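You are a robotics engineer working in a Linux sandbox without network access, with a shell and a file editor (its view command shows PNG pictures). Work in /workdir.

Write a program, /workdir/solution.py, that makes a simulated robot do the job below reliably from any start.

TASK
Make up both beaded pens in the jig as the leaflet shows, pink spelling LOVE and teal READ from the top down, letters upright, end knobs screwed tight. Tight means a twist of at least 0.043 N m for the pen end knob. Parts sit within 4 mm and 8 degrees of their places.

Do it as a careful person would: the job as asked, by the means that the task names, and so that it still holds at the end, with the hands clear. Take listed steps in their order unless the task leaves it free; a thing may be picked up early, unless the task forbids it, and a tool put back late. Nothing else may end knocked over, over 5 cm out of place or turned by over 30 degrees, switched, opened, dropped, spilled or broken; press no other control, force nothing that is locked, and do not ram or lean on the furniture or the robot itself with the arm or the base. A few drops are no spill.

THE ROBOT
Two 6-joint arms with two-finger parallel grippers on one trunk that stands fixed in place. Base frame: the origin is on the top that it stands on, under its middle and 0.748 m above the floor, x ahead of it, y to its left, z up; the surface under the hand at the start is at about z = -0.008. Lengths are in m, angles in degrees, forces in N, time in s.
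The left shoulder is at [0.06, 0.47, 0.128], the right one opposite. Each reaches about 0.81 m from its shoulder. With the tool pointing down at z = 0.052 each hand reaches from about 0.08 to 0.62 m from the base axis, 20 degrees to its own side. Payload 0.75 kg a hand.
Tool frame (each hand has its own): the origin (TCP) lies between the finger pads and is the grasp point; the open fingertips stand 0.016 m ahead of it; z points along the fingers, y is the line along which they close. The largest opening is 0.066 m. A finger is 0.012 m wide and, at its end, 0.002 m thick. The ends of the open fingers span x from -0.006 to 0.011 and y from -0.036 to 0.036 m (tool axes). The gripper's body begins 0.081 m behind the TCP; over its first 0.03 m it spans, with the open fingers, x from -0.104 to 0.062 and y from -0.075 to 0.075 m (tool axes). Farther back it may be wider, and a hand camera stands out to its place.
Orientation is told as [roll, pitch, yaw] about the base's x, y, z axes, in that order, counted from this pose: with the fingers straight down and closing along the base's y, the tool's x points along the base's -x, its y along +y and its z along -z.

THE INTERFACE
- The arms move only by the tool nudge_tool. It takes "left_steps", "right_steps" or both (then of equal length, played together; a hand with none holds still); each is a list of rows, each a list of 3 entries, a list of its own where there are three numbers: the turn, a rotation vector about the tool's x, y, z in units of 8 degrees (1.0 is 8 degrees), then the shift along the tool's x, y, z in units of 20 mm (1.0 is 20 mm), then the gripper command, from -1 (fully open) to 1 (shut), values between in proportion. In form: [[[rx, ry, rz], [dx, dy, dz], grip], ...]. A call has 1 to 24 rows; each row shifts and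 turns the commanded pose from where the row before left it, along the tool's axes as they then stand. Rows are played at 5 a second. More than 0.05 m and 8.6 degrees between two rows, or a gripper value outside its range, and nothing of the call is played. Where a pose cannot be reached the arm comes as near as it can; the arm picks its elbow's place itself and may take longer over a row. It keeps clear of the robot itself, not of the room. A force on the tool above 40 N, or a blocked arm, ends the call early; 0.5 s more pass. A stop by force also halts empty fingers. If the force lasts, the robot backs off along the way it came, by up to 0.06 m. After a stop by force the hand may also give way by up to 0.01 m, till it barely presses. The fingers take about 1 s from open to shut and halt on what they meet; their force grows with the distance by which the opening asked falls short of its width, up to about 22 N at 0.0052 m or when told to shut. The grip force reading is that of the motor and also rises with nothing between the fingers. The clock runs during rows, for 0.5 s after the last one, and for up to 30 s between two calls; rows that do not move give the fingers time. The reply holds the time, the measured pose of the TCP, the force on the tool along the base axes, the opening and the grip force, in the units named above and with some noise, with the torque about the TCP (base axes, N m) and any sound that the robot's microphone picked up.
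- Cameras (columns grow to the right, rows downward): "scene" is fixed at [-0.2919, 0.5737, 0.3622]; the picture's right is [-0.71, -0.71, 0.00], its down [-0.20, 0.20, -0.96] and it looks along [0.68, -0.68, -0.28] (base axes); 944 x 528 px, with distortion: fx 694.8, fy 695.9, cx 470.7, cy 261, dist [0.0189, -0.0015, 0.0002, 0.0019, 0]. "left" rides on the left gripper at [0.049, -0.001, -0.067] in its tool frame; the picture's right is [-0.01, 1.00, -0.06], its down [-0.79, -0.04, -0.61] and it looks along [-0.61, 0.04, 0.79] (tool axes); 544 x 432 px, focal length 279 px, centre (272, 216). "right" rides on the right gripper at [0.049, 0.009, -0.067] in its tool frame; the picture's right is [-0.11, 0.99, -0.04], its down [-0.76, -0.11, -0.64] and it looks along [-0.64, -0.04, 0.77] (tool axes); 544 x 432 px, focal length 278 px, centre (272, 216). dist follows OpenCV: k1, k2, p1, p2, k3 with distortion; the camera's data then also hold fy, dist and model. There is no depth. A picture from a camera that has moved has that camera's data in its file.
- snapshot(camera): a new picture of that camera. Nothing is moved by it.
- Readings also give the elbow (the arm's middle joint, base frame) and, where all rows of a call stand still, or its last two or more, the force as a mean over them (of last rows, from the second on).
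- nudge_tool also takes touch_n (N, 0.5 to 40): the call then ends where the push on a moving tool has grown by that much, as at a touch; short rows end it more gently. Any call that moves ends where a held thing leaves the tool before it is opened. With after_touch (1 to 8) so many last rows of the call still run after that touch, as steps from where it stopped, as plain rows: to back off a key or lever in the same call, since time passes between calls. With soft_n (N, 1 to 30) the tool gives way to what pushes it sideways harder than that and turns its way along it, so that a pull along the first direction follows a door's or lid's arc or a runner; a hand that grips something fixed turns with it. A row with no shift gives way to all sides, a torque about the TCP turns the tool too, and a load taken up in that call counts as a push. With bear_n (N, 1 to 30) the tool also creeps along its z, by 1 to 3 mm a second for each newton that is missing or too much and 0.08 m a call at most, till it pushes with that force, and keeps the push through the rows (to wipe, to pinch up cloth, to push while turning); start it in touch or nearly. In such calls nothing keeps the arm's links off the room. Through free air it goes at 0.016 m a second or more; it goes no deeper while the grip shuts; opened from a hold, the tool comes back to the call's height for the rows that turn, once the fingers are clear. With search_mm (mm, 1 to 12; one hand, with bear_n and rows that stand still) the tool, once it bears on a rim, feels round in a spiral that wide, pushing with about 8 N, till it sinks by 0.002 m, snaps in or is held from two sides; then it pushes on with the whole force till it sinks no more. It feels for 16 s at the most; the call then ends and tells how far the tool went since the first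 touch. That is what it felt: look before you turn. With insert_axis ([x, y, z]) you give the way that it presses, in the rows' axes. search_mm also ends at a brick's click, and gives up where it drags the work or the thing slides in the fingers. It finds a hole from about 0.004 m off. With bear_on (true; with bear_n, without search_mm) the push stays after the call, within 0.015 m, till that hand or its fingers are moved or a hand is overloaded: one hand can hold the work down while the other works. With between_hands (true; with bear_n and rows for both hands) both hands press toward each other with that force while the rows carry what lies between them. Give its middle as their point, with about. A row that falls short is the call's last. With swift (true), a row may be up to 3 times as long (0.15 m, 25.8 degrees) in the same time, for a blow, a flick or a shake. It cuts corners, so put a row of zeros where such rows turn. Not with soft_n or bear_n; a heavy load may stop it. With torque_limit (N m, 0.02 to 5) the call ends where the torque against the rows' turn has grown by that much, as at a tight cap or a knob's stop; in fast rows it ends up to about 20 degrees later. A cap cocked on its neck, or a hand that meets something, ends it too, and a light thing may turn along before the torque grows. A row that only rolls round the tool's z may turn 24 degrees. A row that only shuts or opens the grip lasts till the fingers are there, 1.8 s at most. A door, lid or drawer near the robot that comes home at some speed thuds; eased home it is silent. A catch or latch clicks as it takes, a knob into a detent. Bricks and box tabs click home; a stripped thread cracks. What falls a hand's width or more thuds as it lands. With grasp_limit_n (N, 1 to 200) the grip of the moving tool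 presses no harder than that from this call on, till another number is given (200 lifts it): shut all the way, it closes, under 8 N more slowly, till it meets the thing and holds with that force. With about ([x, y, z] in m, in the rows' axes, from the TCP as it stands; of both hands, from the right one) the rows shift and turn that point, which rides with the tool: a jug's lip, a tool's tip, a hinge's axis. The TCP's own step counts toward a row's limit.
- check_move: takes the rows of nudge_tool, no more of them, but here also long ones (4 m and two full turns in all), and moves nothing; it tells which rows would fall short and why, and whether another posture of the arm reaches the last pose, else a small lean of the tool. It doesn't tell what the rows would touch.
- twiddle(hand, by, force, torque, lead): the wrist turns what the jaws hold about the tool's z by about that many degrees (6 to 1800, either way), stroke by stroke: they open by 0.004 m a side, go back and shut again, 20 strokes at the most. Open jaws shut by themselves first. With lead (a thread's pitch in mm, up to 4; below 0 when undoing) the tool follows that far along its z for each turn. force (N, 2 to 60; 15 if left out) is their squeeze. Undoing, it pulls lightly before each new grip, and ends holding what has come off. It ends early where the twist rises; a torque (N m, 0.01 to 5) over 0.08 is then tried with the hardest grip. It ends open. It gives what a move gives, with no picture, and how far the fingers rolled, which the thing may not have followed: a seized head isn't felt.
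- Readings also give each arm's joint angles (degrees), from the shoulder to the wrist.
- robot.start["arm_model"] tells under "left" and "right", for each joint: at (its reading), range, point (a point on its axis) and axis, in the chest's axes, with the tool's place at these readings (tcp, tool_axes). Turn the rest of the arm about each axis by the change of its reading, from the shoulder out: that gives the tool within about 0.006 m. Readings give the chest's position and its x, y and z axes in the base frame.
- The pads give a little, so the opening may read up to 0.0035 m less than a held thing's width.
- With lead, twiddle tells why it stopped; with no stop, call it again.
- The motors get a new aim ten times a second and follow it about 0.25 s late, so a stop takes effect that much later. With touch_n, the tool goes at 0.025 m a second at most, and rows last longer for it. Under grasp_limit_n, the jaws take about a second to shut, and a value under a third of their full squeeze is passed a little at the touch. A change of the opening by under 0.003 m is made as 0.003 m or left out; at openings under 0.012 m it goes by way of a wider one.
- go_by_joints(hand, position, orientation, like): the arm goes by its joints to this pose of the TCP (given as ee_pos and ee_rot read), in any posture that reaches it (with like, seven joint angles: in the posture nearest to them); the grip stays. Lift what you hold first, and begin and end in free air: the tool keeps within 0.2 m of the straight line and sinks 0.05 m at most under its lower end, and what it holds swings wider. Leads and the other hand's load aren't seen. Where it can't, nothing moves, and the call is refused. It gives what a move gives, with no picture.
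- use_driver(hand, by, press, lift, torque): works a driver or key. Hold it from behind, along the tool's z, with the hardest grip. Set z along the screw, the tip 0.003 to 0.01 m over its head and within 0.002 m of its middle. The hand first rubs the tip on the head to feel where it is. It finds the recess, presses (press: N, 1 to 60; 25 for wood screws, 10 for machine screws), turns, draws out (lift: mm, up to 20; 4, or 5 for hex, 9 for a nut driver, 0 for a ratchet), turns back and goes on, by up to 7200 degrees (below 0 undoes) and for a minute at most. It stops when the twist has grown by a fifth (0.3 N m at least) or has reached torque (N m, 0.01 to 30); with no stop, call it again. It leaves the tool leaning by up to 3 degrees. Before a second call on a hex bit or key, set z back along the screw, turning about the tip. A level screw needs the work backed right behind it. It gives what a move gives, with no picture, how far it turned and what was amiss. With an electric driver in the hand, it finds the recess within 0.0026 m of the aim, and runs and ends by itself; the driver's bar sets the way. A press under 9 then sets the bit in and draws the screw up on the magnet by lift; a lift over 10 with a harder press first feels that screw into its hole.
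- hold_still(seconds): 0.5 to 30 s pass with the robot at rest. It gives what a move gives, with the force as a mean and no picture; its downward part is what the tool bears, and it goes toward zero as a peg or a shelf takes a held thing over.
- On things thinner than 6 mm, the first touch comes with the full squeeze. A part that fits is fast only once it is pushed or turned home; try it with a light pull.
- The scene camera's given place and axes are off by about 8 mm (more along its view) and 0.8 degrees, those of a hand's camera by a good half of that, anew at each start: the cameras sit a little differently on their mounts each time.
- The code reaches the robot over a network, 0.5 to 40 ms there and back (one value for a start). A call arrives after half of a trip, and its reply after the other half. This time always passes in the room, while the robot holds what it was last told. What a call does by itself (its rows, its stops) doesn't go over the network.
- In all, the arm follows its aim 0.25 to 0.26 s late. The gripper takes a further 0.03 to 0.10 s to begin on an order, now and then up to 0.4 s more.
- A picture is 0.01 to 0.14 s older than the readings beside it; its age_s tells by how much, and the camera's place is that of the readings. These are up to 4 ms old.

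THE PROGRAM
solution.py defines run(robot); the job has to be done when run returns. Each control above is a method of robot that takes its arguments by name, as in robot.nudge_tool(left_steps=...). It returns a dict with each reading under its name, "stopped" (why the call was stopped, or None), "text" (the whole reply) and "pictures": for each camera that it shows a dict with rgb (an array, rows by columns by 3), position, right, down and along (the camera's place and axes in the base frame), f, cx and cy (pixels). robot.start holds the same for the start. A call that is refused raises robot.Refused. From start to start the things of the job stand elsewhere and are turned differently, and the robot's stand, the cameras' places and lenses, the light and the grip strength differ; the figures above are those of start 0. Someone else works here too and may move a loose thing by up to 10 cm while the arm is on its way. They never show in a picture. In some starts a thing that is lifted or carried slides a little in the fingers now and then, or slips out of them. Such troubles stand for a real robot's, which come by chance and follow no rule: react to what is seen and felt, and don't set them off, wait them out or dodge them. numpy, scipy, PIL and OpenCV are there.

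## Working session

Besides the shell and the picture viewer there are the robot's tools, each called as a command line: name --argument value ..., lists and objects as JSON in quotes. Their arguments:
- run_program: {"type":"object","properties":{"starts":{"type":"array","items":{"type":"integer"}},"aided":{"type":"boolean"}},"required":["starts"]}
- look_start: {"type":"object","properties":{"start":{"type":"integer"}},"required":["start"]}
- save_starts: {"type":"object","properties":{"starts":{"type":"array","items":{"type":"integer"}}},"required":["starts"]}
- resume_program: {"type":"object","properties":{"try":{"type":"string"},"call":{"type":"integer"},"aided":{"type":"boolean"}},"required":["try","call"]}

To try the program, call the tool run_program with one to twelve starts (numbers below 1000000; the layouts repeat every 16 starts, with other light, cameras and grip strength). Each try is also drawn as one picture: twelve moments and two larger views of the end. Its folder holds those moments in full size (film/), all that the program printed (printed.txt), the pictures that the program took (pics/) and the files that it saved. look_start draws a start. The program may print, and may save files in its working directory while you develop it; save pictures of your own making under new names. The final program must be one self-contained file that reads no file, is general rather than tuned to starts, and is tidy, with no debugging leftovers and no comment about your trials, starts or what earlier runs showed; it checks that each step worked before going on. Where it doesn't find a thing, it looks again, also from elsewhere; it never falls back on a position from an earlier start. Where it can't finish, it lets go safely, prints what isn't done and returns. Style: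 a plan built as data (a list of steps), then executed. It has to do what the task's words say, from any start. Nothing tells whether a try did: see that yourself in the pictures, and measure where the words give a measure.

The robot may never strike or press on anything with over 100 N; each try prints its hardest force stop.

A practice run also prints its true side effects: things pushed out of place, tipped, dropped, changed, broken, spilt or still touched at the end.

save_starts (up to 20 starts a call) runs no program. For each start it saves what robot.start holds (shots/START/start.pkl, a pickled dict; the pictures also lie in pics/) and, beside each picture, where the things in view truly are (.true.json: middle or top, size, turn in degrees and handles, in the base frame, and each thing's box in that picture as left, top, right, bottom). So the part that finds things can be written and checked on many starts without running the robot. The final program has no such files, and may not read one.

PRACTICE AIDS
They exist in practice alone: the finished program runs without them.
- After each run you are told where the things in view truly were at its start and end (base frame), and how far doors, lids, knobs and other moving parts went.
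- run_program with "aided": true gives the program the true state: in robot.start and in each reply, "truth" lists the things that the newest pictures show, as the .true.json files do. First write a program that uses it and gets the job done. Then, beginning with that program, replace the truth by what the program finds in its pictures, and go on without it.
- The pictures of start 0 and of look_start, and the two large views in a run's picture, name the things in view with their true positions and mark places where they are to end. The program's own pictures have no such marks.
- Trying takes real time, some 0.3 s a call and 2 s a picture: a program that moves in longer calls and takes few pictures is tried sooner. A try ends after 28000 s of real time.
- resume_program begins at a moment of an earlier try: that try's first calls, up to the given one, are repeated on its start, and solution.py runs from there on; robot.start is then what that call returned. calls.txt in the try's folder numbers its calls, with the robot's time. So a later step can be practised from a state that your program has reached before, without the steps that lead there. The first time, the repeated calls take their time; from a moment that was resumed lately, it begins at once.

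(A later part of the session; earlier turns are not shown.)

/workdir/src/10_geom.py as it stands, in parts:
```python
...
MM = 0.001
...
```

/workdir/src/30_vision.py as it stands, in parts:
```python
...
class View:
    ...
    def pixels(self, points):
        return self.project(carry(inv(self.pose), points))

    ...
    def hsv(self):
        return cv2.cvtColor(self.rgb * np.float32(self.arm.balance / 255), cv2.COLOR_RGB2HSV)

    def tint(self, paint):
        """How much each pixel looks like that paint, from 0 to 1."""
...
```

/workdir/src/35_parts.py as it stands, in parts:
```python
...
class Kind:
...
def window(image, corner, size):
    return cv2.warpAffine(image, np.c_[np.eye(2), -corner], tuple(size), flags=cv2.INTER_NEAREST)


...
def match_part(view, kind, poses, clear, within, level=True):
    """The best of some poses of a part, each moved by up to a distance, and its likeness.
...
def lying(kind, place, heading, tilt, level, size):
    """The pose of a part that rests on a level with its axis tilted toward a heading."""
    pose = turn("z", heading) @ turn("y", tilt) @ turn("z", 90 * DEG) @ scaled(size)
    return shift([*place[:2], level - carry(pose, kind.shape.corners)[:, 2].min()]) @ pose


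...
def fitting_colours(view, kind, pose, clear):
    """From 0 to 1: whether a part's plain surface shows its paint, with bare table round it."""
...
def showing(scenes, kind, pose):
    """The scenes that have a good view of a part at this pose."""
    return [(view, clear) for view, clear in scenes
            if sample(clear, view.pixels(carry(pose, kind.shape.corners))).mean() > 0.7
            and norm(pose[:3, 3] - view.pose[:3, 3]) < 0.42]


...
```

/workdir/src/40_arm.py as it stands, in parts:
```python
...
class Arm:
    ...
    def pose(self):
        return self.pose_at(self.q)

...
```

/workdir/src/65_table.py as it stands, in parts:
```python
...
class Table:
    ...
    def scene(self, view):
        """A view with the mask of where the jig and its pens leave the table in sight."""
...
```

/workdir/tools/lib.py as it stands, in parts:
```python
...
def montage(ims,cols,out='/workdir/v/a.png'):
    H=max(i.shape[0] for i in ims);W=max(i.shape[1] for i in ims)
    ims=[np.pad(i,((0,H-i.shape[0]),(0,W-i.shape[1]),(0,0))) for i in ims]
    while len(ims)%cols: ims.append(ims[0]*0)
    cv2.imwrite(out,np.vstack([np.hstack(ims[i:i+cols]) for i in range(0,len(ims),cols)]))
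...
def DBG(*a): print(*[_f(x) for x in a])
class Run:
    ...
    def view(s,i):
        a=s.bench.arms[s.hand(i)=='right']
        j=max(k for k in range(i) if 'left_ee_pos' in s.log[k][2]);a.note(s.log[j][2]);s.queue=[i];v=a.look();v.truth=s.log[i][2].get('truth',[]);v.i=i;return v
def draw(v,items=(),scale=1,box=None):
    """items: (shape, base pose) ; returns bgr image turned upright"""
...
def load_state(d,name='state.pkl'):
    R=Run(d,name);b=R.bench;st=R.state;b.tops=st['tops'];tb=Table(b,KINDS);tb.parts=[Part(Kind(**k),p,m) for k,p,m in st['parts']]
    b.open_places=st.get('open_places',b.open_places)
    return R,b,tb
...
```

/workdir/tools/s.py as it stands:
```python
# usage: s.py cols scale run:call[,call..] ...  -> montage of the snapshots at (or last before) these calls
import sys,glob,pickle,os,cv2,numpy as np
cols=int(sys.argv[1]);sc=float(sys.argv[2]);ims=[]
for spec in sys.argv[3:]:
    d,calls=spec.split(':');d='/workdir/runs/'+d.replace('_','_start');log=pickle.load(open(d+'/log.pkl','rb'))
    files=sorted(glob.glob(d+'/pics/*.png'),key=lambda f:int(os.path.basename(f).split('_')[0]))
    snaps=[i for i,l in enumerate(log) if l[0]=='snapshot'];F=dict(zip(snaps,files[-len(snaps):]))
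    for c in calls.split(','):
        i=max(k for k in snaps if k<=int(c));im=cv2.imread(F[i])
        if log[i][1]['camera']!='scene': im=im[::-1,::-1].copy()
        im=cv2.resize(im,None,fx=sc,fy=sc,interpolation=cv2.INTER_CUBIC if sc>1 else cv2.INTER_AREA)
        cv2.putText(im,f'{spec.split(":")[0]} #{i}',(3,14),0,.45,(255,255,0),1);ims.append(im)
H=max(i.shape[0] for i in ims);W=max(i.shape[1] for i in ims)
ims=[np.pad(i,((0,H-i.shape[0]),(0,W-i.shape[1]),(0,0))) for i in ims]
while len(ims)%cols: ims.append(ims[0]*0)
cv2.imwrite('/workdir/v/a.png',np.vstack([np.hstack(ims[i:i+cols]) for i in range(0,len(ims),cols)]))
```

run_program --starts '[0,1,3,11]' --aided true

```text
start 0: the program ran to its end; ended at 1805 s after 1376 calls; force stops 0; side effects: pen pink knob is still touched; picture: runs/028_start0/film.png
truly, at the start (base frame, m): pink pen barrel middle [0.219, 0.216, 0.009], turned 60.0 degrees; white letter bead middle [0.416, -0.089, -0.001], turned 51.0 degrees; purple letter bead middle [0.395, 0.001, -0.001], turned -97.0 degrees; orange letter bead middle [0.423, -0.21, -0.001], turned -150.0 degrees; red letter bead middle [0.253, 0.038, -0.001], turned 59.0 degrees; teal pen barrel middle [0.264, 0.192, 0.009], turned 60.0 degrees; green letter bead middle [0.319, -0.296, -0.001], turned -31.0 degrees; yellow letter bead middle [0.438, -0.115, -0.001], turned -24.0 degrees; white letter bead middle [0.353, -0.2, -0.001], turned 82.0 degrees; blue letter bead middle [0.264, -0.013, -0.001], turned 2.0 degrees; pen end knob middle [0.407, 0.035, 0.0], turned -68.0 degrees; pen end knob middle [0.398, 0.183, 0.0], turned -37.0 degrees; pen rest middle [0.251, 0.221, -0.001], turned -119.0 degrees; leaflet middle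 [0.589, 0.005, 0.122], turned -93.0 degrees; flower type block middle [0.286, 0.389, 0.003], turned -103.0 degrees; letter b type block middle [0.359, 0.414, 0.004], turned -97.0 degrees
truly, at the end (base frame, m): pink pen barrel middle [0.349, 0.001, 0.08], turned -95.0 degrees; white letter bead middle [0.353, -0.081, 0.158], turned -175.0 degrees; purple letter bead middle [0.349, 0.001, 0.112], turned 146.0 degrees; orange letter bead middle [0.349, 0.001, 0.126], turned 156.0 degrees; red letter bead middle [0.349, 0.001, 0.141], turned -111.0 degrees; teal pen barrel middle [0.359, -0.078, 0.112], turned -28.0 degrees; green letter bead middle [0.357, -0.08, 0.129], turned 95.0 degrees; yellow letter bead middle [0.356, -0.08, 0.143], turned -175.0 degrees; white letter bead middle [0.349, 0.001, 0.097], turned 66.0 degrees; blue letter bead middle [0.352, -0.082, 0.172], turned 96.0 degrees; pen end knob middle [0.349, -0.082, 0.192], turned -35.0 degrees; pen end knob middle [0.349, 0.001, 0.157], turned -163.0 degrees; leaflet middle [0.589, 0.005, 0.122], turned -93.0 degrees; pen rest middle [0.251, 0.221, -0.001], turned -119.0 degrees
thread the green D bead (teal pen): the green D bead is no longer where it was
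screw the gold knob (teal pen): the end of the teal rod is not seen
screw the gold knob (teal pen): there is no room to lay the gold knob down
screw the gold knob (teal pen): there is no room to lay the gold knob down
screw the gold knob (teal pen): there is no room to lay the gold knob down
screw the gold knob (teal pen): there is no room to lay the gold knob down
screw the gold knob (teal pen): there is no room to lay the gold knob down
Giving up: could not screw the gold knob (teal pen).
CRASH

start 1: the program ran to its end; ended at 1103 s after 792 calls; force stops 4, the hardest at 49 N; side effects: none; picture: runs/028_start1/film.png
truly, at the start (base frame, m): pink pen barrel middle [0.288, -0.1, 0.015], turned -68.0 degrees; white letter bead middle [0.243, -0.509, 0.005], turned 44.0 degrees; purple letter bead middle [0.298, -0.205, 0.005], turned 1.0 degrees; orange letter bead middle [0.276, -0.361, 0.005], turned -5.0 degrees; red letter bead middle [0.281, -0.405, 0.005], turned -97.0 degrees; teal pen barrel middle [0.336, -0.082, 0.015], turned -68.0 degrees; green letter bead middle [0.372, -0.232, 0.005], turned 122.0 degrees; yellow letter bead middle [0.234, -0.446, 0.005], turned 175.0 degrees; white letter bead middle [0.459, -0.326, 0.005], turned -61.0 degrees; blue letter bead middle [0.208, -0.325, 0.005], turned -102.0 degrees; pen end knob middle [0.44, -0.464, 0.006], turned -42.0 degrees; pen end knob middle [0.428, -0.193, 0.006], turned 107.0 degrees; leaflet middle [0.563, 0.397, 0.126], turned -86.0 degrees; side stick middle [0.31, 0.586, 0.007], turned 4.0 degrees; type chase middle [0.251, 0.41, 0.006], turned -142.0 degrees; spacing bar middle [0.264, 0.584, 0.005], turned -85.0 degrees
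truly, at the end (base frame, m): pink pen barrel middle [0.341, -0.305, 0.092], turned -26.0 degrees; white letter bead middle [0.341, -0.305, 0.11], turned -175.0 degrees; purple letter bead middle [0.341, -0.305, 0.126], turned 3.0 degrees; orange letter bead middle [0.341, -0.305, 0.141], turned 94.0 degrees; red letter bead middle [0.341, -0.305, 0.157], turned -177.0 degrees; teal pen barrel middle [0.347, -0.392, 0.092], turned 93.0 degrees; green letter bead middle [0.347, -0.392, 0.11], turned -176.0 degrees; yellow letter bead middle [0.347, -0.392, 0.126], turned -87.0 degrees; white letter bead middle [0.347, -0.391, 0.141], turned -86.0 degrees; blue letter bead middle [0.347, -0.391, 0.157], turned 93.0 degrees; pen end knob middle [0.44, -0.464, 0.006], turned -42.0 degrees; pen end knob middle [0.428, -0.193, 0.006], turned 107.0 degrees; spacing bar middle [0.218, 0.581, 0.005], turned -88.0 degrees; spacing bar middle [0.264, 0.584, 0.005], turned -85.0 degrees; type chase middle [0.251, 0.41, 0.006], turned -142.0 degrees; spacing bar middle [0.172, 0.578, 0.005], turned -84.0 degrees
screw the gold knob (pink pen): the gold knob is no longer where it was
screw the gold knob (pink pen): no hand gets at the gold knob
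screw the gold knob (pink pen): stopped in row 10 (right hand): the force on the tool passed its limit at 41 N (the readings are from after the stop); the commanded pose is now the measured one
screw the gold knob (pink pen): stopped in row 4 (right hand): the force on the tool passed its limit at 45 N (the readings are from after the stop); the commanded pose is now the measured one
screw the gold knob (pink pen): stopped in row 6 (right hand): the force on the tool passed its limit at 42 N (the readings are from after the stop); the commanded pose is now the measured one
screw the gold knob (pink pen): stopped in row 4 (right hand): the force on the tool passed its limit at 49 N (the readings are from after the stop); the commanded pose is now the measured one
Giving up: could not screw the gold knob (pink pen).
Not done: screw the gold knob (pink pen)
Not done: screw the gold knob (teal pen)

start 3: the program ran to its end; ended at 1332 s after 627 calls; force stops 0; side effects: none; picture: runs/028_start3/film.png
truly, at the start (base frame, m): pink pen barrel middle [0.251, 0.244, 0.012], turned 82.0 degrees; white letter bead middle [0.322, -0.133, 0.001], turned -158.0 degrees; purple letter bead middle [0.361, 0.133, 0.001], turned -132.0 degrees; orange letter bead middle [0.422, -0.179, 0.001], turned 169.0 degrees; red letter bead middle [0.446, -0.059, 0.001], turned 126.0 degrees; teal pen barrel middle [0.296, 0.222, 0.012], turned 67.0 degrees; green letter bead middle [0.37, -0.159, 0.001], turned 126.0 degrees; yellow letter bead middle [0.522, -0.216, 0.001], turned 26.0 degrees; white letter bead middle [0.4, -0.079, 0.001], turned 18.0 degrees; blue letter bead middle [0.305, 0.123, 0.001], turned -104.0 degrees; pen end knob middle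 [0.407, 0.107, 0.002], turned -91.0 degrees; pen end knob middle [0.068, 0.193, 0.002], turned -32.0 degrees; pen rest middle [0.284, 0.253, 0.001], turned -110.0 degrees; leaflet middle [0.594, 0.099, 0.126], turned -84.0 degrees; flower type block middle [0.256, 0.438, 0.005], turned -100.0 degrees; letter b type block middle [0.312, 0.47, 0.005], turned -101.0 degrees
truly, at the end (base frame, m): white letter bead middle [0.322, -0.133, 0.001], turned -158.0 degrees; orange letter bead middle [0.422, -0.179, 0.001], turned 169.0 degrees; red letter bead middle [0.194, -0.001, 0.001], turned 120.0 degrees; green letter bead middle [0.37, -0.159, 0.001], turned 126.0 degrees; yellow letter bead middle [0.522, -0.216, 0.001], turned 26.0 degrees; white letter bead middle [0.4, -0.079, 0.001], turned 18.0 degrees; blue letter bead middle [0.305, 0.123, 0.001], turned -104.0 degrees; pen end knob middle [0.407, 0.107, 0.002], turned -91.0 degrees; pen end knob middle [0.068, 0.193, 0.002], turned -32.0 degrees; letter s type block middle [0.245, 0.52, 0.006], turned -41.0 degrees; letter l type block middle [0.177, 0.511, 0.006], turned -95.0 degrees; letter i type block middle [0.224, 0.576, 0.006], turned -37.0 degrees; letter i type block middle [0.187, 0.446, 0.006], turned -94.0 degrees; flower type block middle [0.256, 0.438, 0.005], turned -100.0 degrees; letter x type block middle [0.166, 0.568, 0.005], turned -59.0 degrees; letter b type block middle [0.312, 0.47, 0.005], turned -101.0 degrees
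seat the teal barrel (teal pen): it is not seen in its place
seat the teal barrel (teal pen): the teal barrel was not found
seat the teal barrel (teal pen): the teal barrel was not found
seat the teal barrel (teal pen): the teal barrel was not found
seat the teal barrel (teal pen): the teal barrel was not found
seat the teal barrel (teal pen): the teal barrel was not found
Giving up: could not seat the teal barrel (teal pen).
Not done: seat the teal barrel (teal pen)
Not done: thread the white E bead (pink pen)
Not done: thread the green D bead (teal pen)
Not done: thread the purple V bead (pink pen)
Not done: thread the yellow A bead (teal pen)
Not done: thread the orange O bead (pink pen)
Not done: thread the white E bead (teal pen)
Not done: thread the red L bead (pink pen)
Not done: thread the blue R bead (teal pen)
Not done: screw the gold knob (pink pen)
Not done: screw the gold knob (teal pen)

start 11: the program ran to its end; ended at 361 s after 148 calls; force stops 0; side effects: none; picture: runs/028_start11/film.png
truly, at the start (base frame, m): pink pen barrel middle [0.357, 0.234, 0.011], turned -168.0 degrees; white letter bead middle [0.413, 0.028, 0.0], turned -67.0 degrees; purple letter bead middle [0.399, -0.075, 0.0], turned 27.0 degrees; orange letter bead middle [0.386, -0.004, 0.0], turned -20.0 degrees; red letter bead middle [0.337, -0.252, 0.0], turned 61.0 degrees; teal pen barrel middle [0.406, 0.251, 0.011], turned 152.0 degrees; green letter bead middle [0.25, 0.084, 0.0], turned -129.0 degrees; yellow letter bead middle [0.394, 0.099, 0.0], turned 117.0 degrees; white letter bead middle [0.311, 0.098, 0.0], turned 59.0 degrees; blue letter bead middle [0.351, -0.319, 0.0], turned 56.0 degrees; pen end knob middle [0.442,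 0.01, 0.001], turned -62.0 degrees; pen end knob middle [0.088, 0.174, 0.001], turned 137.0 degrees; pen rest middle [0.379, 0.258, 0.001], turned -69.0 degrees; leaflet middle [0.59, 0.016, 0.128], turned -90.0 degrees; flower type block middle [0.278, 0.433, 0.005], turned -119.0 degrees; letter b type block middle [0.34, 0.477, 0.006], turned -76.0 degrees
truly, at the end (base frame, m): pink pen barrel middle [0.357, 0.234, 0.011], turned -168.0 degrees; white letter bead middle [0.413, 0.028, 0.0], turned -67.0 degrees; purple letter bead middle [0.399, -0.075, 0.0], turned 27.0 degrees; orange letter bead middle [0.386, -0.004, 0.0], turned -20.0 degrees; red letter bead middle [0.337, -0.252, 0.0], turned 61.0 degrees; teal pen barrel middle [0.406, 0.251, 0.011], turned 152.0 degrees; green letter bead middle [0.25, 0.084, 0.0], turned -129.0 degrees; yellow letter bead middle [0.394, 0.099, 0.0], turned 117.0 degrees; white letter bead middle [0.311, 0.098, 0.0], turned 59.0 degrees; blue letter bead middle [0.351, -0.319, 0.0], turned 56.0 degrees; pen end knob middle [0.442, 0.01, 0.001], turned -62.0 degrees; pen end knob middle [0.088, 0.174, 0.001], turned 137.0 degrees; letter i type block middle [0.203, 0.475, 0.006], turned -132.0 degrees; letter l type block middle [0.193, 0.54, 0.004], turned -134.0 degrees; letter s type block middle [0.273, 0.527, 0.004], turned -116.0 degrees; flower type block middle [0.278, 0.433, 0.005], turned -119.0 degrees
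free the orange O bead (pink pen): no hand gets at the orange O bead
free the orange O bead (pink pen): no hand gets at the orange O bead
free the orange O bead (pink pen): no hand gets at the orange O bead
free the orange O bead (pink pen): no hand gets at the orange O bead
free the orange O bead (pink pen): no hand gets at the orange O bead
free the orange O bead (pink pen): no hand gets at the orange O bead
Giving up: could not free the orange O bead (pink pen).
Not done: free the orange O bead (pink pen)
Not done: free the white E bead (teal pen)
Not done: free the red L bead (pink pen)
Not done: free the blue R bead (teal pen)
Not done: free the gold knob (pink pen)
Not done: free the gold knob (teal pen)
Not done: seat the pink barrel (pink pen)
Not done: seat the teal barrel (teal pen)
Not done: thread the white E bead (pink pen)
Not done: thread the green D bead (teal pen)
Not done: thread the purple V bead (pink pen)
Not done: thread the yellow A bead (teal pen)
Not done: thread the orange O bead (pink pen)
Not done: thread the white E bead (teal pen)
Not done: thread the red L bead (pink pen)
Not done: thread the blue R bead (teal pen)
Not done: screw the gold knob (pink pen)
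Not done: screw the gold knob (teal pen)
```

```bash
cd /workdir; for d in runs/028_*; do echo == $d; grep -E "TROUBLE|STOP|MISSED|Error|SLID" $d/dbg.txt | cut -c1-170 | head -20; tail -3 $d/dbg.txt | cut -c1-200; done
```

```text
== runs/028_start0
#133   watch SLID 13.7 0.785 0.763 [2.245 -0.044 17.918] [-0.318 -0.057 0.496] -0.384
#362   watch SLID 13.7 0.903 0.822 [3.529 0.052 14.964] [0.341 0.002 -0.485] -0.
#417 TROUBLE thread the green D bead (teal pen) the green D bead is no longer where it was
#441   watch SLID 13.7 0.825 0.842 [2.234 0. 14.976] [-0.359 0.025 0.864] 1.078
#513   watch SLID 13.7 0.793 0.794 [4.303 0. 16.32] [-0.693 -0.045 0.26] 0.448
#636   watch SLID 13.7 0.859 0.807 [3.638 0. 15.502] [-0.814 -0.108 0.758] 0.123
#703   watch SLID 13.7 0.918 0.733 [2.905 0. 16.841] [0.157 0.213 -0.509] 0.258
#706   watch SLID 13.7 0.891 0.721 [3.063 0.213 16.332] [-0.48 -0.12 0.479] -1.301
#708   watch SLID 13.7 0.9 0.698 [2.583 0.093 16.811] [-0.247 -0.055 0.514] 0.32
#775   watch SLID 13.7 0.802 0.901 [3.425 0. 16.28] [-0.577 0.08 -0.191] 1.206
#834   watch SLID 13.7 0.85 0.881 [3.687 0. 15.816] [-0.537 -0.005 0.187] 1.092
#933   watch SLID 14.7 0.778 0.895 [1.722 0.009 14.18] [0.521 0.094 -0.854] 1.842
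#1333   watch SLID 14.2 0.788 0.956 [3.017 0. 13.688] [-1.06 -0.023 0.384] 1.571
#1369   watch SLID 14.2 0.836 0.944 [1.958 -0.023 14.072] [0.364 0.092 -0.366] 0.697
#1369   MISSED 4.227
#1372   watch SLID 14.6 0.803 0.807 [2.322 0.07 13.706] [0.454 0.192 0.795] 0.372
#1376 TROUBLE screw the gold knob (teal pen) the end of the teal rod is not seen
#1376 TROUBLE screw the gold knob (teal pen) there is no room to lay the gold knob down
#1376 TROUBLE screw the gold knob (teal pen) there is no room to lay the gold knob down
#1376 TROUBLE screw the gold knob (teal pen) there is no room to lay the gold knob down
    raise Trouble(f"there is no room to lay the {hold.part.kind} down")
<run_path>.Trouble: there is no room to lay the gold knob down

== runs/028_start1
#243   watch SLID 14.4 0.907 0.918 [3.279 -0.035 17.312] [-0.204 -0.062 0.472] 0.796
#243   MISSED 9.384
#359   watch SLID 14.4 0.839 0.858 [2.97 0. 14.598] [-0.426 -0.008 0.773] 0.926
#418   watch SLID 14.4 0.772 0.913 [3.695 0. 16.763] [-0.864 -0.08 0.639] 1.489
#522   watch SLID 14.4 0.795 0.804 [3.511 0. 15.513] [-0.597 -0.022 0.888] 0.156
#524   watch SLID 14.4 0.849 0.864 [2.914 -0.022 16.401] [-0.193 0.075 0.494] 1.087
#659   watch SLID 14.4 0.788 0.841 [3.869 0. 16.523] [-0.756 0.023 0.91] 0.826
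#663   watch SLID 14.4 0.812 0.831 [3.113 0.023 17.434] [-0.255 -0.05 0.535] -0.026
#718   watch SLID 14.4 0.781 0.901 [4.386 0. 14.29] [-0.695 -0.041 0.728] 1.647
#765 TROUBLE screw the gold knob (pink pen) the gold knob is no longer where it was
#771 TROUBLE screw the gold knob (pink pen) no hand gets at the gold knob
#782 STOP nudge_tool stopped in row 10 (right hand): the force on the tool passed its limit at 41 N (the readings are from after the stop); the commanded pose is now the 
#782 TROUBLE screw the gold knob (pink pen) stopped in row 10 (right hand): the force on the tool passed its limit at 41 N (the readings are from after the stop); the com
#786 STOP nudge_tool stopped in row 4 (right hand): the force on the tool passed its limit at 45 N (the readings are from after the stop); the commanded pose is now the m
#786 TROUBLE screw the gold knob (pink pen) stopped in row 4 (right hand): the force on the tool passed its limit at 45 N (the readings are from after the stop); the comm
#787 STOP nudge_tool stopped in row 6 (right hand): the force on the tool passed its limit at 42 N (the readings are from after the stop); the commanded pose is now the m
#787 TROUBLE screw the gold knob (pink pen) stopped in row 6 (right hand): the force on the tool passed its limit at 42 N (the readings are from after the stop); the comm
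#790 STOP nudge_tool stopped in row 4 (right hand): the force on the tool passed its limit at 49 N (the readings are from after the stop); the commanded pose is now the m
#790 TROUBLE screw the gold knob (pink pen) stopped in row 4 (right hand): the force on the tool passed its limit at 49 N (the readings are from after the stop); the comm
#787 TROUBLE screw the gold knob (pink pen) stopped in row 6 (right hand): the force on the tool passed its limit at 42 N (the readings are from after the stop); the commanded pose is now the measured
#790 STOP nudge_tool stopped in row 4 (right hand): the force on the tool passed its limit at 49 N (the readings are from after the stop); the commanded pose is now the measured one
#790 TROUBLE screw the gold knob (pink pen) stopped in row 4 (right hand): the force on the tool passed its limit at 49 N (the readings are from after the stop); the commanded pose is now the measured
== runs/028_start11
#126 TROUBLE free the orange O bead (pink pen) no hand gets at the orange O bead
#130 TROUBLE free the orange O bead (pink pen) no hand gets at the orange O bead
#134 TROUBLE free the orange O bead (pink pen) no hand gets at the orange O bead
#138 TROUBLE free the orange O bead (pink pen) no hand gets at the orange O bead
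#142 TROUBLE free the orange O bead (pink pen) no hand gets at the orange O bead
#146 TROUBLE free the orange O bead (pink pen) no hand gets at the orange O bead
#146   examine orange O bead 180 [0.385 -0.004 0.001] 0.847 0.814
#146 confirm orange O bead [0.385 -0.004 0.001] 0.004 0.84 ()
#146 TROUBLE free the orange O bead (pink pen) no hand gets at the orange O bead
== runs/028_start3
#209   watch SLID 12.4 0.797 0.345 [7.995 0. 19.275] [1.929 -1.004 0.423] 3.104
#212   watch SLID 12.4 0.79 0.432 [9.924 -1.004 19.697] [0.571 0.17 -0.575] -3.556
#215   watch SLID 12.4 0.857 0.484 [10.495 -0.834 19.122] [0.607 -0.024 -0.459] -3.213
#225 TROUBLE seat the teal barrel (teal pen) it is not seen in its place
#306 TROUBLE seat the teal barrel (teal pen) the teal barrel was not found
#386 TROUBLE seat the teal barrel (teal pen) the teal barrel was not found
#466 TROUBLE seat the teal barrel (teal pen) the teal barrel was not found
#546 TROUBLE seat the teal barrel (teal pen) the teal barrel was not found
#626 TROUBLE seat the teal barrel (teal pen) the teal barrel was not found
#466 TROUBLE seat the teal barrel (teal pen) the teal barrel was not found
#546 TROUBLE seat the teal barrel (teal pen) the teal barrel was not found
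#626 TROUBLE seat the teal barrel (teal pen) the teal barrel was not found
```

```bash
cd /workdir && cat > tools/g.sh <<'EOF'
#!/bin/bash
# usage: g.sh 028_0 from to  -> dbg lines between calls
awk -v a=$2 -v b=$3 '{n=substr($1,2)+0; if (n>=a && n<=b) print}' runs/${1/_/_start}/dbg.txt | cut -c1-${4:-190}
EOF
chmod +x tools/g.sh; grep -E "STEP 1[0-2] " runs/028_start[03]/dbg.txt; tools/g.sh 028_0 122 190;  tools/g.sh 028_3 190 226
```

```text
runs/028_start0/dbg.txt:#208 STEP 10 seat the pink barrel (pink pen)
runs/028_start0/dbg.txt:#266 STEP 11 seat the teal barrel (teal pen)
runs/028_start0/dbg.txt:#325 STEP 12 thread the white E bead (pink pen)
runs/028_start3/dbg.txt:#149 STEP 10 seat the pink barrel (pink pen)
runs/028_start3/dbg.txt:#189 STEP 11 seat the teal barrel (teal pen)
#131   watch  13.7 0.853 0.813 [2.597 0. 17.592] [-0.352 -0.044 0.326] 0.499
#133   watch SLID 13.7 0.785 0.763 [2.245 -0.044 17.918] [-0.318 -0.057 0.496] -0.384
#138   lower 6.5/0.0/0 4.4/0.6/0 1.9/0.9/-0 0.9/0.6/1 -0.2/0.5/1
#140 STEP 3 free the yellow A bead (teal pen)
#147   examine yellow A bead 0 [0.438 -0.117 -0.] 0.865 0.819
#147   examine yellow A bead 90 [0.438 -0.117 -0.] 0.669 0.722
#147   examine yellow A bead 180 [0.438 -0.117 -0.] 0.781 0.814
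#147 confirm yellow A bead [0.438 -0.117 -0.] 0.003 0.851 ()
#147 take yellow A bead right 0.025 [48.638 36.239 78.72 -13.824 61.156 -99.39] [74.409 35.102 80.043 6.708 77.646 12.556] 6.613
#151   close in 0.945 0.856 [0.438 -0.117 -0.]
#156   close in 0.925 0.818 [0.438 -0.117 0.]
#168   watch  13.7 0.898 0.726 [3.04 0. 18.763] [0.12 0.073 -0.326] -1.937
#175   lower 4.9/0.0/0 1.8/0.8/-1 0.7/1.2/-0 0.3/0.9/-1
#177 STEP 4 free the orange O bead (pink pen)
#177 STEP 5 free the white E bead (teal pen)
#182   examine white E bead 0 [0.416 -0.091 -0.] 0.87 0.749
#182   examine white E bead 90 [0.415 -0.09 0.] 0.417 0.471
#182   examine white E bead 180 [0.416 -0.091 -0.] 0.785 0.751
#182 confirm white E bead [0.416 -0.091 -0.] 0.006 0.833 ()
#182 STEP 6 free the red L bead (pink pen)
#190   examine red L bead 0 [0.253 0.036 -0.001] 0.814 0.875
#190   examine red L bead 90 [0.254 0.037 -0.] 0.508 0.668
#190   examine red L bead 180 [0.253 0.036 -0.001] 0.681 0.854
#190 confirm red L bead [0.253 0.036 -0.001] 0.007 0.832 ()
#190 STEP 7 free the blue R bead (teal pen)
#193   examine teal barrel 0 [0.314 0.245 0.013] 0.817 0.697
#193 confirm teal barrel [0.314 0.245 0.013] 89.826 0.781 ()
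#193 take teal barrel left 0.026 [58.328 19.998 110.602 -27.079 71.148 -42.924] [73.456 31.181 95.302 -83.691 43.393 112.601] 5.185
#196   close in 0.872 0.889 [0.314 0.245 0.013]
#199   close in 0.887 0.894 [0.314 0.245 0.013]
#209   watch SLID 12.4 0.797 0.345 [7.995 0. 19.275] [1.929 -1.004 0.423] 3.104
#212   watch SLID 12.4 0.79 0.432 [9.924 -1.004 19.697] [0.571 0.17 -0.575] -3.556
#215   watch SLID 12.4 0.857 0.484 [10.495 -0.834 19.122] [0.607 -0.024 -0.459] -3.213
#223   lower 25.5/0.0/0 19.9/0.5/-0 15.8/0.9/1 11.8/1.1/-0 10.0/0.7/1 8.8/0.7/5 8.4/1.7/9
#225 TROUBLE seat the teal barrel (teal pen) it is not seen in its place
```

```bash
cd /workdir && tools/g.sh 028_0 208 325; python tools/s.py 4 0.6 028_0:270,276,300,324 028_3:193,209,215,225
```

```text
#208   examine gold knob 0 [0.408 0.033 0.001] 0.855 0.881
#208   examine gold knob 90 [0.406 0.036 0.001] 0.767 0.592
#208   examine gold knob 180 [0.405 0.036 0.001] 0.688 0.464
#208   examine yellow A bead 0 [0.405 0.034 -0.] 0.359 0.31
#208   examine yellow A bead 90 [0.411 0.033 -0.] 0.377 0.21
#208   examine yellow A bead 180 [0.408 0.036 0.001] 0.295 0.283
#208   examine orange O bead 0 [0.407 0.026 0.] 0.001 0.116
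#208   examine orange O bead 90 [0.407 0.025 0.001] 0.001 0.157
#208   examine orange O bead 180 [0.408 0.026 0.] 0.001 0.124
#208 confirm gold knob [0.408 0.033 0.001] 0.001 0.863 (0.344 0.035)
#208 STEP 10 seat the pink barrel (pink pen)
#212   examine pink barrel 0 [0.233 0.238 0.01] 0.709 0.783
#212 confirm pink barrel [0.233 0.238 0.01] 90.236 0.731 ()
#212 take pink barrel left 0.025 [70.082 15.563 118.254 -22.722 70.101 -34.518] [44.348 25.684 106.683 96.614 38.398 -121.945] 5.142
#215   close in 0.853 0.911 [0.233 0.237 0.011]
#220   close in 0.849 0.85 [0.233 0.237 0.011]
#232   watch  12.1 0.722 0.799 [8.979 0. 19.973] [-0.21 -0.016 -0.118] 0.581
#259   lower 23.5/0.0/0 19.3/1.1/-1 14.5/1.0/-1 9.9/0.3/-0 7.0/0.7/0 0.8/0.4/-1 0.7/0.3/-0 0.1/0.4/-0
#264   check 0.467 [0.056 1.213 -3.101]
#266   check 0.519 [0.48 0.278 2.24]
#266 STEP 11 seat the teal barrel (teal pen)
#270   examine teal barrel 0 [0.278 0.213 0.01] 0.872 0.745
#270 confirm teal barrel [0.278 0.213 0.01] 89.749 0.834 ()
#270 take teal barrel left 0.025 [65.106 21.247 108.861 -24.298 71.871 -39.897] [73.7 37.165 85.184 -80.062 40.256 105.858] 5.282
#273   close in 0.944 0.877 [0.278 0.212 0.01]
#276   close in 0.947 0.88 [0.278 0.212 0.01]
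#286   watch  12.1 0.91 0.751 [10.012 0. 17.881] [-0.141 0.124 -0.294] -0.407
#320   lower 24.5/0.0/0 24.4/0.9/2 20.4/1.2/2 12.9/0.2/0 10.2/0.4/2 4.7/0.3/1 0.1/0.2/1
#325   check 0.579 [0.298 -0.331 3.267]
#325 STEP 12 thread the white E bead (pink pen)
```

View /workdir/v/a.png

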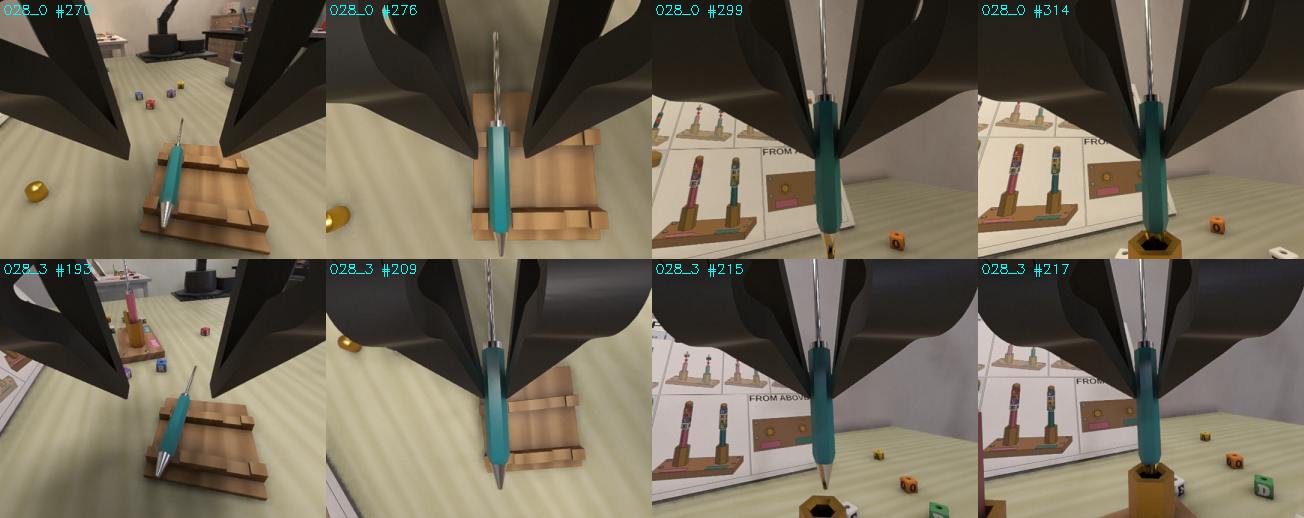

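```bash
cd /workdir && tools/g.sh 028_1 755 792 | grep -v "examine [yo]" | cut -c1-150; python - <<'EOF'
import pickle
L=pickle.load(open('/workdir/runs/028_start1/log.pkl','rb'))
for i in range(760,792):
    n,kw,r=L[i]
    if n=='nudge_tool': print(i,list(kw)[0][:2],len(list(kw.values())[0]),r['right_ee_pos'],r['right_joint angles'],r['right_ft_force'])
    elif i in(765,771,775): print(i,[(t['name'][:12],t['centre'],t['tilt']) for t in r['truth'] if 'knob' in t['name'] or 'leaf' in t['name']])
EOF
python tools/s.py 4 0.6 028_1:763,765,769,771,775,777,781,785
```

```text
#757   examine gold knob 0 [0.387 0.56 0.007] 0.555 0.35
#757   examine gold knob 90 [0.385 0.56 0.006] 0.535 0.37
#757   examine gold knob 180 [0.385 0.559 0.007] 0.606 0.399
#757 confirm gold knob [0.385 0.559 0.007] 179.993 0.504 (0.127 0.34)
#757   examine gold knob 0 [0.367 0.557 0.007] 0.589 0.387
#757   examine gold knob 90 [0.366 0.557 0.006] 0.593 0.348
#757   examine gold knob 180 [0.365 0.556 0.007] 0.588 0.379
#757 confirm gold knob [0.367 0.557 0.007] 0.002 0.528 (0.104 0.283)
#757   examine gold knob 0 [0.384 0.614 0.007] 0.639 0.349
#757   examine gold knob 90 [0.382 0.614 0.006] 0.739 0.588
#757   examine gold knob 180 [0.382 0.615 0.007] 0.615 0.317
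#757 confirm gold knob [0.382 0.614 0.006] 90.001 0.654 (0.117 0.358)
#757 take gold knob left 0.027 [-39.247 3.583 145.137 93.068 26.769 -131.73] [70.431 33.984 87.791 37.568 42.301 101.528] 10.205
#760   close in 0.7 0.312 [0.389 0.617 0.006]
#765 TROUBLE screw the gold knob (pink pen) the gold knob is no longer where it was
#771   examine gold knob 0 [0.384 0.617 0.007] 0.631 0.322
#771   examine gold knob 90 [0.385 0.62 0.006] 0.535 0.321
#771   examine gold knob 180 [0.382 0.616 0.006] 0.636 0.257
#771 confirm gold knob [0.384 0.617 0.007] 0.002 0.539 (0.096 0.366)
#771   examine gold knob 0 [0.387 0.557 0.007] 0.638 0.334
#771   examine gold knob 90 [0.385 0.556 0.006] 0.715 0.586
#771   examine gold knob 180 [0.384 0.557 0.007] 0.619 0.315
#771 confirm gold knob [0.385 0.556 0.006] 90. 0.636 (0.121 0.467)
#771 TROUBLE screw the gold knob (pink pen) no hand gets at the gold knob
#775   examine gold knob 0 [0.387 0.561 0.007] 0.522 0.335
#775   examine gold knob 90 [0.386 0.56 0.006] 0.531 0.433
#775   examine gold knob 180 [0.384 0.56 0.007] 0.603 0.382
#775 confirm gold knob [0.384 0.56 0.007] 179.993 0.497 (0.132 0.307)
#775   examine gold knob 0 [0.367 0.557 0.007] 0.602 0.382
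#775   examine gold knob 90 [0.366 0.557 0.005] 0.609 0.356
#775   examine gold knob 180 [0.365 0.556 0.007] 0.608 0.365
#775 confirm gold knob [0.367 0.557 0.007] 0.005 0.536 (0.083 0.315)
#775   examine gold knob 0 [0.364 0.616 0.007] 0.555 0.301
#775   examine gold knob 90 [0.364 0.616 0.005] 0.607 0.443
#775   examine gold knob 180 [0.363 0.616 0.007] 0.603 0.328
#775 confirm gold knob [0.364 0.616 0.005] 90.001 0.518 (0.07 0.379)
#780   examine gold knob 0 [0.57 -0.386 0.007] 0.434 0.338
#780   examine gold knob 90 [0.567 -0.386 0.006] 0.459 0.388
#780   examine gold knob 180 [0.566 -0.385 0.007] 0.397 0.306
#780 confirm gold knob [0.57 -0.386 0.007] 0.003 0.405 (0.144 0.166)
#780   examine gold knob 0 [0.619 -0.488 0.007] 0.637 0.496
#780   examine gold knob 90 [0.616 -0.486 0.006] 0.635 0.786
#780   examine gold knob 180 [0.616 -0.486 0.007] 0.624 0.534
#780 confirm gold knob [0.616 -0.486 0.006] 89.996 0.641 (0.23 0.247)
#780 take gold knob right 0.027 [2.564 34.009 84.566 -16.23 40.402 41.308] [66.766 -6.624 131.209 -65.159 78.292 -56.02] 5.402
#782 STOP nudge_tool stopped in row 10 (right hand): the force on the tool passed its limit at 41 N (the readings are from after the stop); the comman
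#782 TROUBLE screw the gold knob (pink pen) stopped in row 10 (right hand): the force on the tool passed its limit at 41 N (the readings are from afte
#786 STOP nudge_tool stopped in row 4 (right hand): the force on the tool passed its limit at 45 N (the readings are from after the stop); the command
#786 TROUBLE screw the gold knob (pink pen) stopped in row 4 (right hand): the force on the tool passed its limit at 45 N (the readings are from after
#787 STOP nudge_tool stopped in row 6 (right hand): the force on the tool passed its limit at 42 N (the readings are from after the stop); the command
#787 TROUBLE screw the gold knob (pink pen) stopped in row 6 (right hand): the force on the tool passed its limit at 42 N (the readings are from after
#790 STOP nudge_tool stopped in row 4 (right hand): the force on the tool passed its limit at 49 N (the readings are from after the stop); the command
#790 TROUBLE screw the gold knob (pink pen) stopped in row 4 (right hand): the force on the tool passed its limit at 49 N (the readings are from after
761 le 5 [0.2244, -0.5064, 0.2829] [-13.3, -39.4, 0.0, 113.2, 0.6, 99.2, -1.2] [1.5, 0.4, 0.8]
763 le 3 [0.2244, -0.5064, 0.2829] [-13.3, -39.4, 0.0, 113.2, 0.6, 99.2, -1.2] [1.4, -0.5, 1.3]
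765 [('pen end knob', [0.44, -0.464, 0.006], 0), ('pen end knob', [0.428, -0.193, 0.006], 0)]
766 le 5 [0.2244, -0.5064, 0.2829] [-13.3, -39.4, 0.0, 113.2, 0.6, 99.2, -1.2] [1.8, -0.2, 1.0]
767 le 20 [0.2244, -0.5064, 0.2829] [-13.3, -39.4, 0.0, 113.2, 0.6, 99.2, -1.2] [1.5, 0.8, 0.8]
768 le 2 [0.2244, -0.5064, 0.2829] [-13.3, -39.4, 0.0, 113.2, 0.6, 99.2, -1.2] [0.9, -0.1, 0.8]
770 le 16 [0.2244, -0.5064, 0.2829] [-13.3, -39.4, 0.0, 113.2, 0.6, 99.2, -1.2] [1.6, 0.0, 1.1]
771 [('pen end knob', [0.44, -0.464, 0.006], 0), ('pen end knob', [0.428, -0.193, 0.006], 0)]
772 le 18 [0.2244, -0.5064, 0.2829] [-13.3, -39.4, 0.0, 113.2, 0.7, 99.2, -1.2] [0.7, -0.1, 0.8]
774 le 16 [0.2244, -0.5064, 0.2829] [-13.3, -39.4, 0.0, 113.2, 0.7, 99.2, -1.2] [0.4, -1.1, 1.5]
775 [('pen end knob', [0.44, -0.464, 0.006], 0), ('pen end knob', [0.428, -0.193, 0.006], 0)]
776 le 21 [0.2244, -0.5064, 0.2828] [-13.3, -39.4, 0.0, 113.2, 0.7, 99.2, -1.2] [2.1, 0.1, 1.1]
777 ri 24 [0.4843, -0.3519, 0.1088] [20.2, 10.2, 0.0, 102.1, -12.6, 53.7, 46.9] [0.3, 0.5, 1.5]
779 ri 9 [0.4622, -0.3443, 0.0955] [28.4, 4.6, 0.0, 117.9, -39.3, 39.4, 75.9] [2.5, 2.4, -0.4]
781 ri 2 [0.4621, -0.3444, 0.0959] [28.4, 4.5, 0.0, 118.0, -39.3, 39.4, 75.9] [3.0, 2.0, -0.6]
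782 ri 12 [0.5871, -0.4495, 0.111] [6.1, 20.5, 0.0, 88.6, -14.1, 47.1, 39.1] [-3.8, -0.7, 5.7]
783 ri 10 [0.5904, -0.4636, 0.1046] [-0.1, 21.9, 0.0, 86.9, 2.9, 47.9, -0.7] [-15.1, 4.6, 19.9]
784 ri 2 [0.5903, -0.4751, 0.1043] [-1.4, 21.9, 0.0, 86.9, 2.9, 47.9, -1.4] [-18.9, 1.2, 23.2]
786 ri 14 [0.5879, -0.4735, 0.1047] [-0.5, 23.0, 0.0, 84.3, 0.5, 52.4, 6.8] [-3.8, -0.7, 6.1]
787 ri 6 [0.5897, -0.475, 0.1047] [-1.4, 22.0, 0.0, 86.6, 3.1, 48.5, -1.4] [-2.6, 0.0, 1.5]
788 ri 6 [0.59, -0.4754, 0.1038] [-1.4, 22.1, 0.0, 86.6, 3.1, 48.4, -1.3] [-18.0, 1.7, 23.8]
790 ri 14 [0.5883, -0.4741, 0.1042] [-0.8, 22.5, 0.0, 85.4, 1.3, 50.7, 4.1] [-2.9, -0.8, 6.2]
791 ri 24 [0.2242, -0.5056, 0.2865] [-12.9, -39.5, 0.0, 112.6, 0.6, 99.5, -0.2] [1.9, 0.5, 0.9]
```

View /workdir/v/a.png

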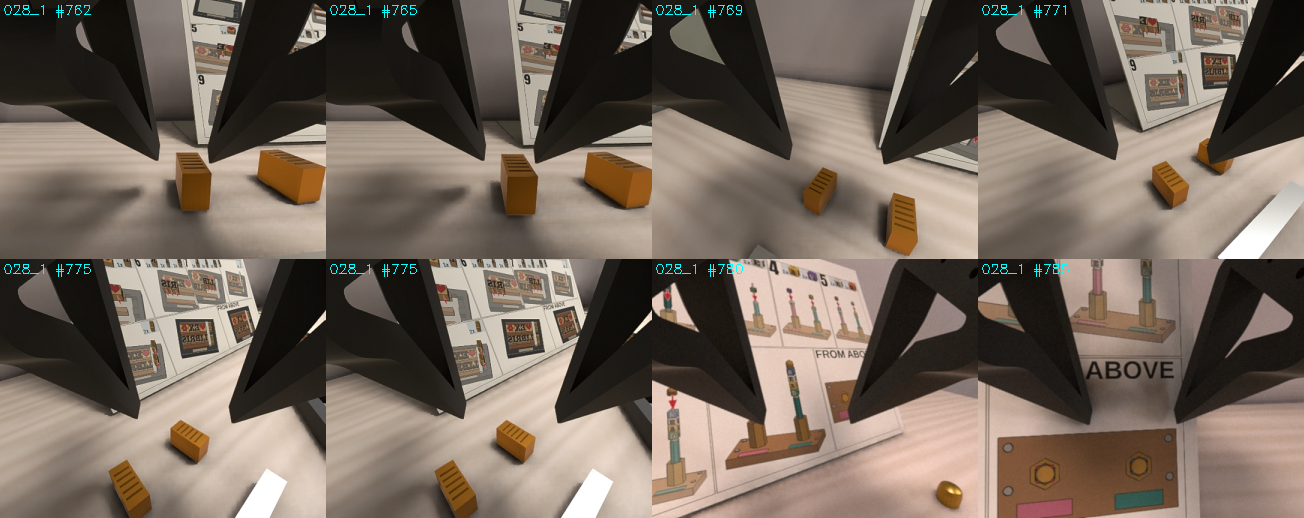

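```bash
cd /workdir && grep -nE "confirm gold" runs/028_start1/dbg.txt | head -8; python - <<'EOF'
import pickle,numpy as np
for n in (0,10,20):
    st=pickle.load(open(f'/workdir/runs/028_start1/s{n}.pkl','rb'))
    print(n,st['call'],[(k['paint'],p[:2,3].round(3).tolist(),round(float(m),2)) for k,p,m in st['parts'] if k['form']=='knob' or n==0],len(st['doubtful']))
print([a['balance'] for a in st['arms']])
EOF
grep -h "confirm" runs/028_start*/dbg.txt | awk '{print $3,$(NF-1),$(NF-2)}' | grep -v gold | sort | awk '{a[$1]=a[$1]" "$2} END{for(k in a) print k,a[k]}'
```

```text
170:#751 confirm gold knob [0.613 -0.471 0.006] 89.999 0.568 (0.314 0.281)
180:#757 confirm gold knob [0.385 0.559 0.007] 179.993 0.504 (0.127 0.34)
190:#757 confirm gold knob [0.367 0.557 0.007] 0.002 0.528 (0.104 0.283)
200:#757 confirm gold knob [0.382 0.614 0.006] 90.001 0.654 (0.117 0.358)
213:#771 confirm gold knob [0.384 0.617 0.007] 0.002 0.539 (0.096 0.366)
223:#771 confirm gold knob [0.385 0.556 0.006] 90. 0.636 (0.121 0.467)
234:#775 confirm gold knob [0.384 0.56 0.007] 179.993 0.497 (0.132 0.307)
244:#775 confirm gold knob [0.367 0.557 0.007] 0.005 0.536 (0.083 0.315)
0 81 [('pink', [0.277, -0.077], 0.91), ('teal', [0.325, -0.06], 0.9), ('green', [0.37, -0.236], 0.71), ('purple', [0.296, -0.21], 0.68), ('yellow', [0.23, -0.448], 0.67), ('orange', [0.272, -0.364], 0.61), ('red', [0.279, -0.407], 0.76), ('blue', [0.206, -0.326], 0.73), ('gold', [0.384, 0.561], 0.66), ('gold', [0.592, -0.454], 0.63), ('white', [0.456, -0.331], 0.78), ('white', [0.239, -0.511], 0.72)] 39
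10 103 [('gold', [0.384, 0.561], 0.66), ('gold', [0.592, -0.454], 0.63)] 39
20 747 [('gold', [0.55, -0.323], 0.7), ('gold', [0.387, 0.565], 0.68)] 51
[array([0.9222315 , 0.98631245, 1.1088982 ], dtype=float32), array([0.8724695, 1.0113659, 1.1559811], dtype=float32)]
orange  0.787 0.806 0.812 0.815 0.819 0.828 0.829 0.84 0.868
purple  0.77 0.783 0.803 0.825 0.831 0.869
red  0.775 0.775 0.823 0.832 0.841
yellow  0.796 0.797 0.823 0.851 0.856
white  0.802 0.81 0.82 0.821 0.825 0.83 0.832 0.833 0.842
pink  0.688 0.731 0.832
teal  0.781 0.834 0.869
green  0.755 0.758 0.781 0.825 0.849
blue  0.774 0.833 0.844 0.847
```

```bash
cd /workdir && cat > tools/t23.py <<'EOF'
exec(open('/workdir/tools/lib.py').read())
R,b,tb=load_state('028_start1','s0.pkl');K=Kind('knob','gold');ims=[]
vs=[R.view(i) for i in R.snaps[6:18]];sc=[tb.scene(v) for v in vs]
for pl in ((.437,-.467),(.426,-.197)):
    P=lying(K,pl,0,0,b.level,b.size)
    for v,c in showing(sc,K,P):
        s,p=match_part(v,K,[P],c,5*MM);px=v.pixels(p[:3,3]).astype(int);DBG(v.i,s,fitting_colours(v,K,p,c),v.hsv()[px[1],px[0]],v.hsv()[px[1]+5,px[0]],v.hsv()[px[1],min(px[0]+25,540)],norm(p[:3,3]-v.pose[:3,3]))
        ims.append(draw(v,[],4,(px,24)));t=window(v.tint('gold'),px-24,(48,48));ims.append(cv2.resize(np.uint8(255*np.dstack([t]*3))[::-1,::-1],None,fx=4,fy=4))
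montage(ims,6)
EOF
python tools/t23.py
```

```text
25 0.65 1 [54.468 0.417 0.835] [40.341 0.701 0.451] [288.039 0.029 0.623] 0.341
29 0.512 0.677 [40.552 0.717 0.475] [46.294 0.413 0.675] [271.723 0.042 0.871] 0.399
21 0.475 0.603 [41.815 0.613 0.484] [45.476 0.327 0.714] [257.988 0.056 0.88] 0.389
23 0.636 1 [48.74 0.469 0.762] [41.494 0.697 0.484] [272.927 0.045 0.707] 0.316
25 0.636 1 [46.052 0.541 0.77] [40.759 0.678 0.544] [198.36 0.164 1.043] 0.336
```

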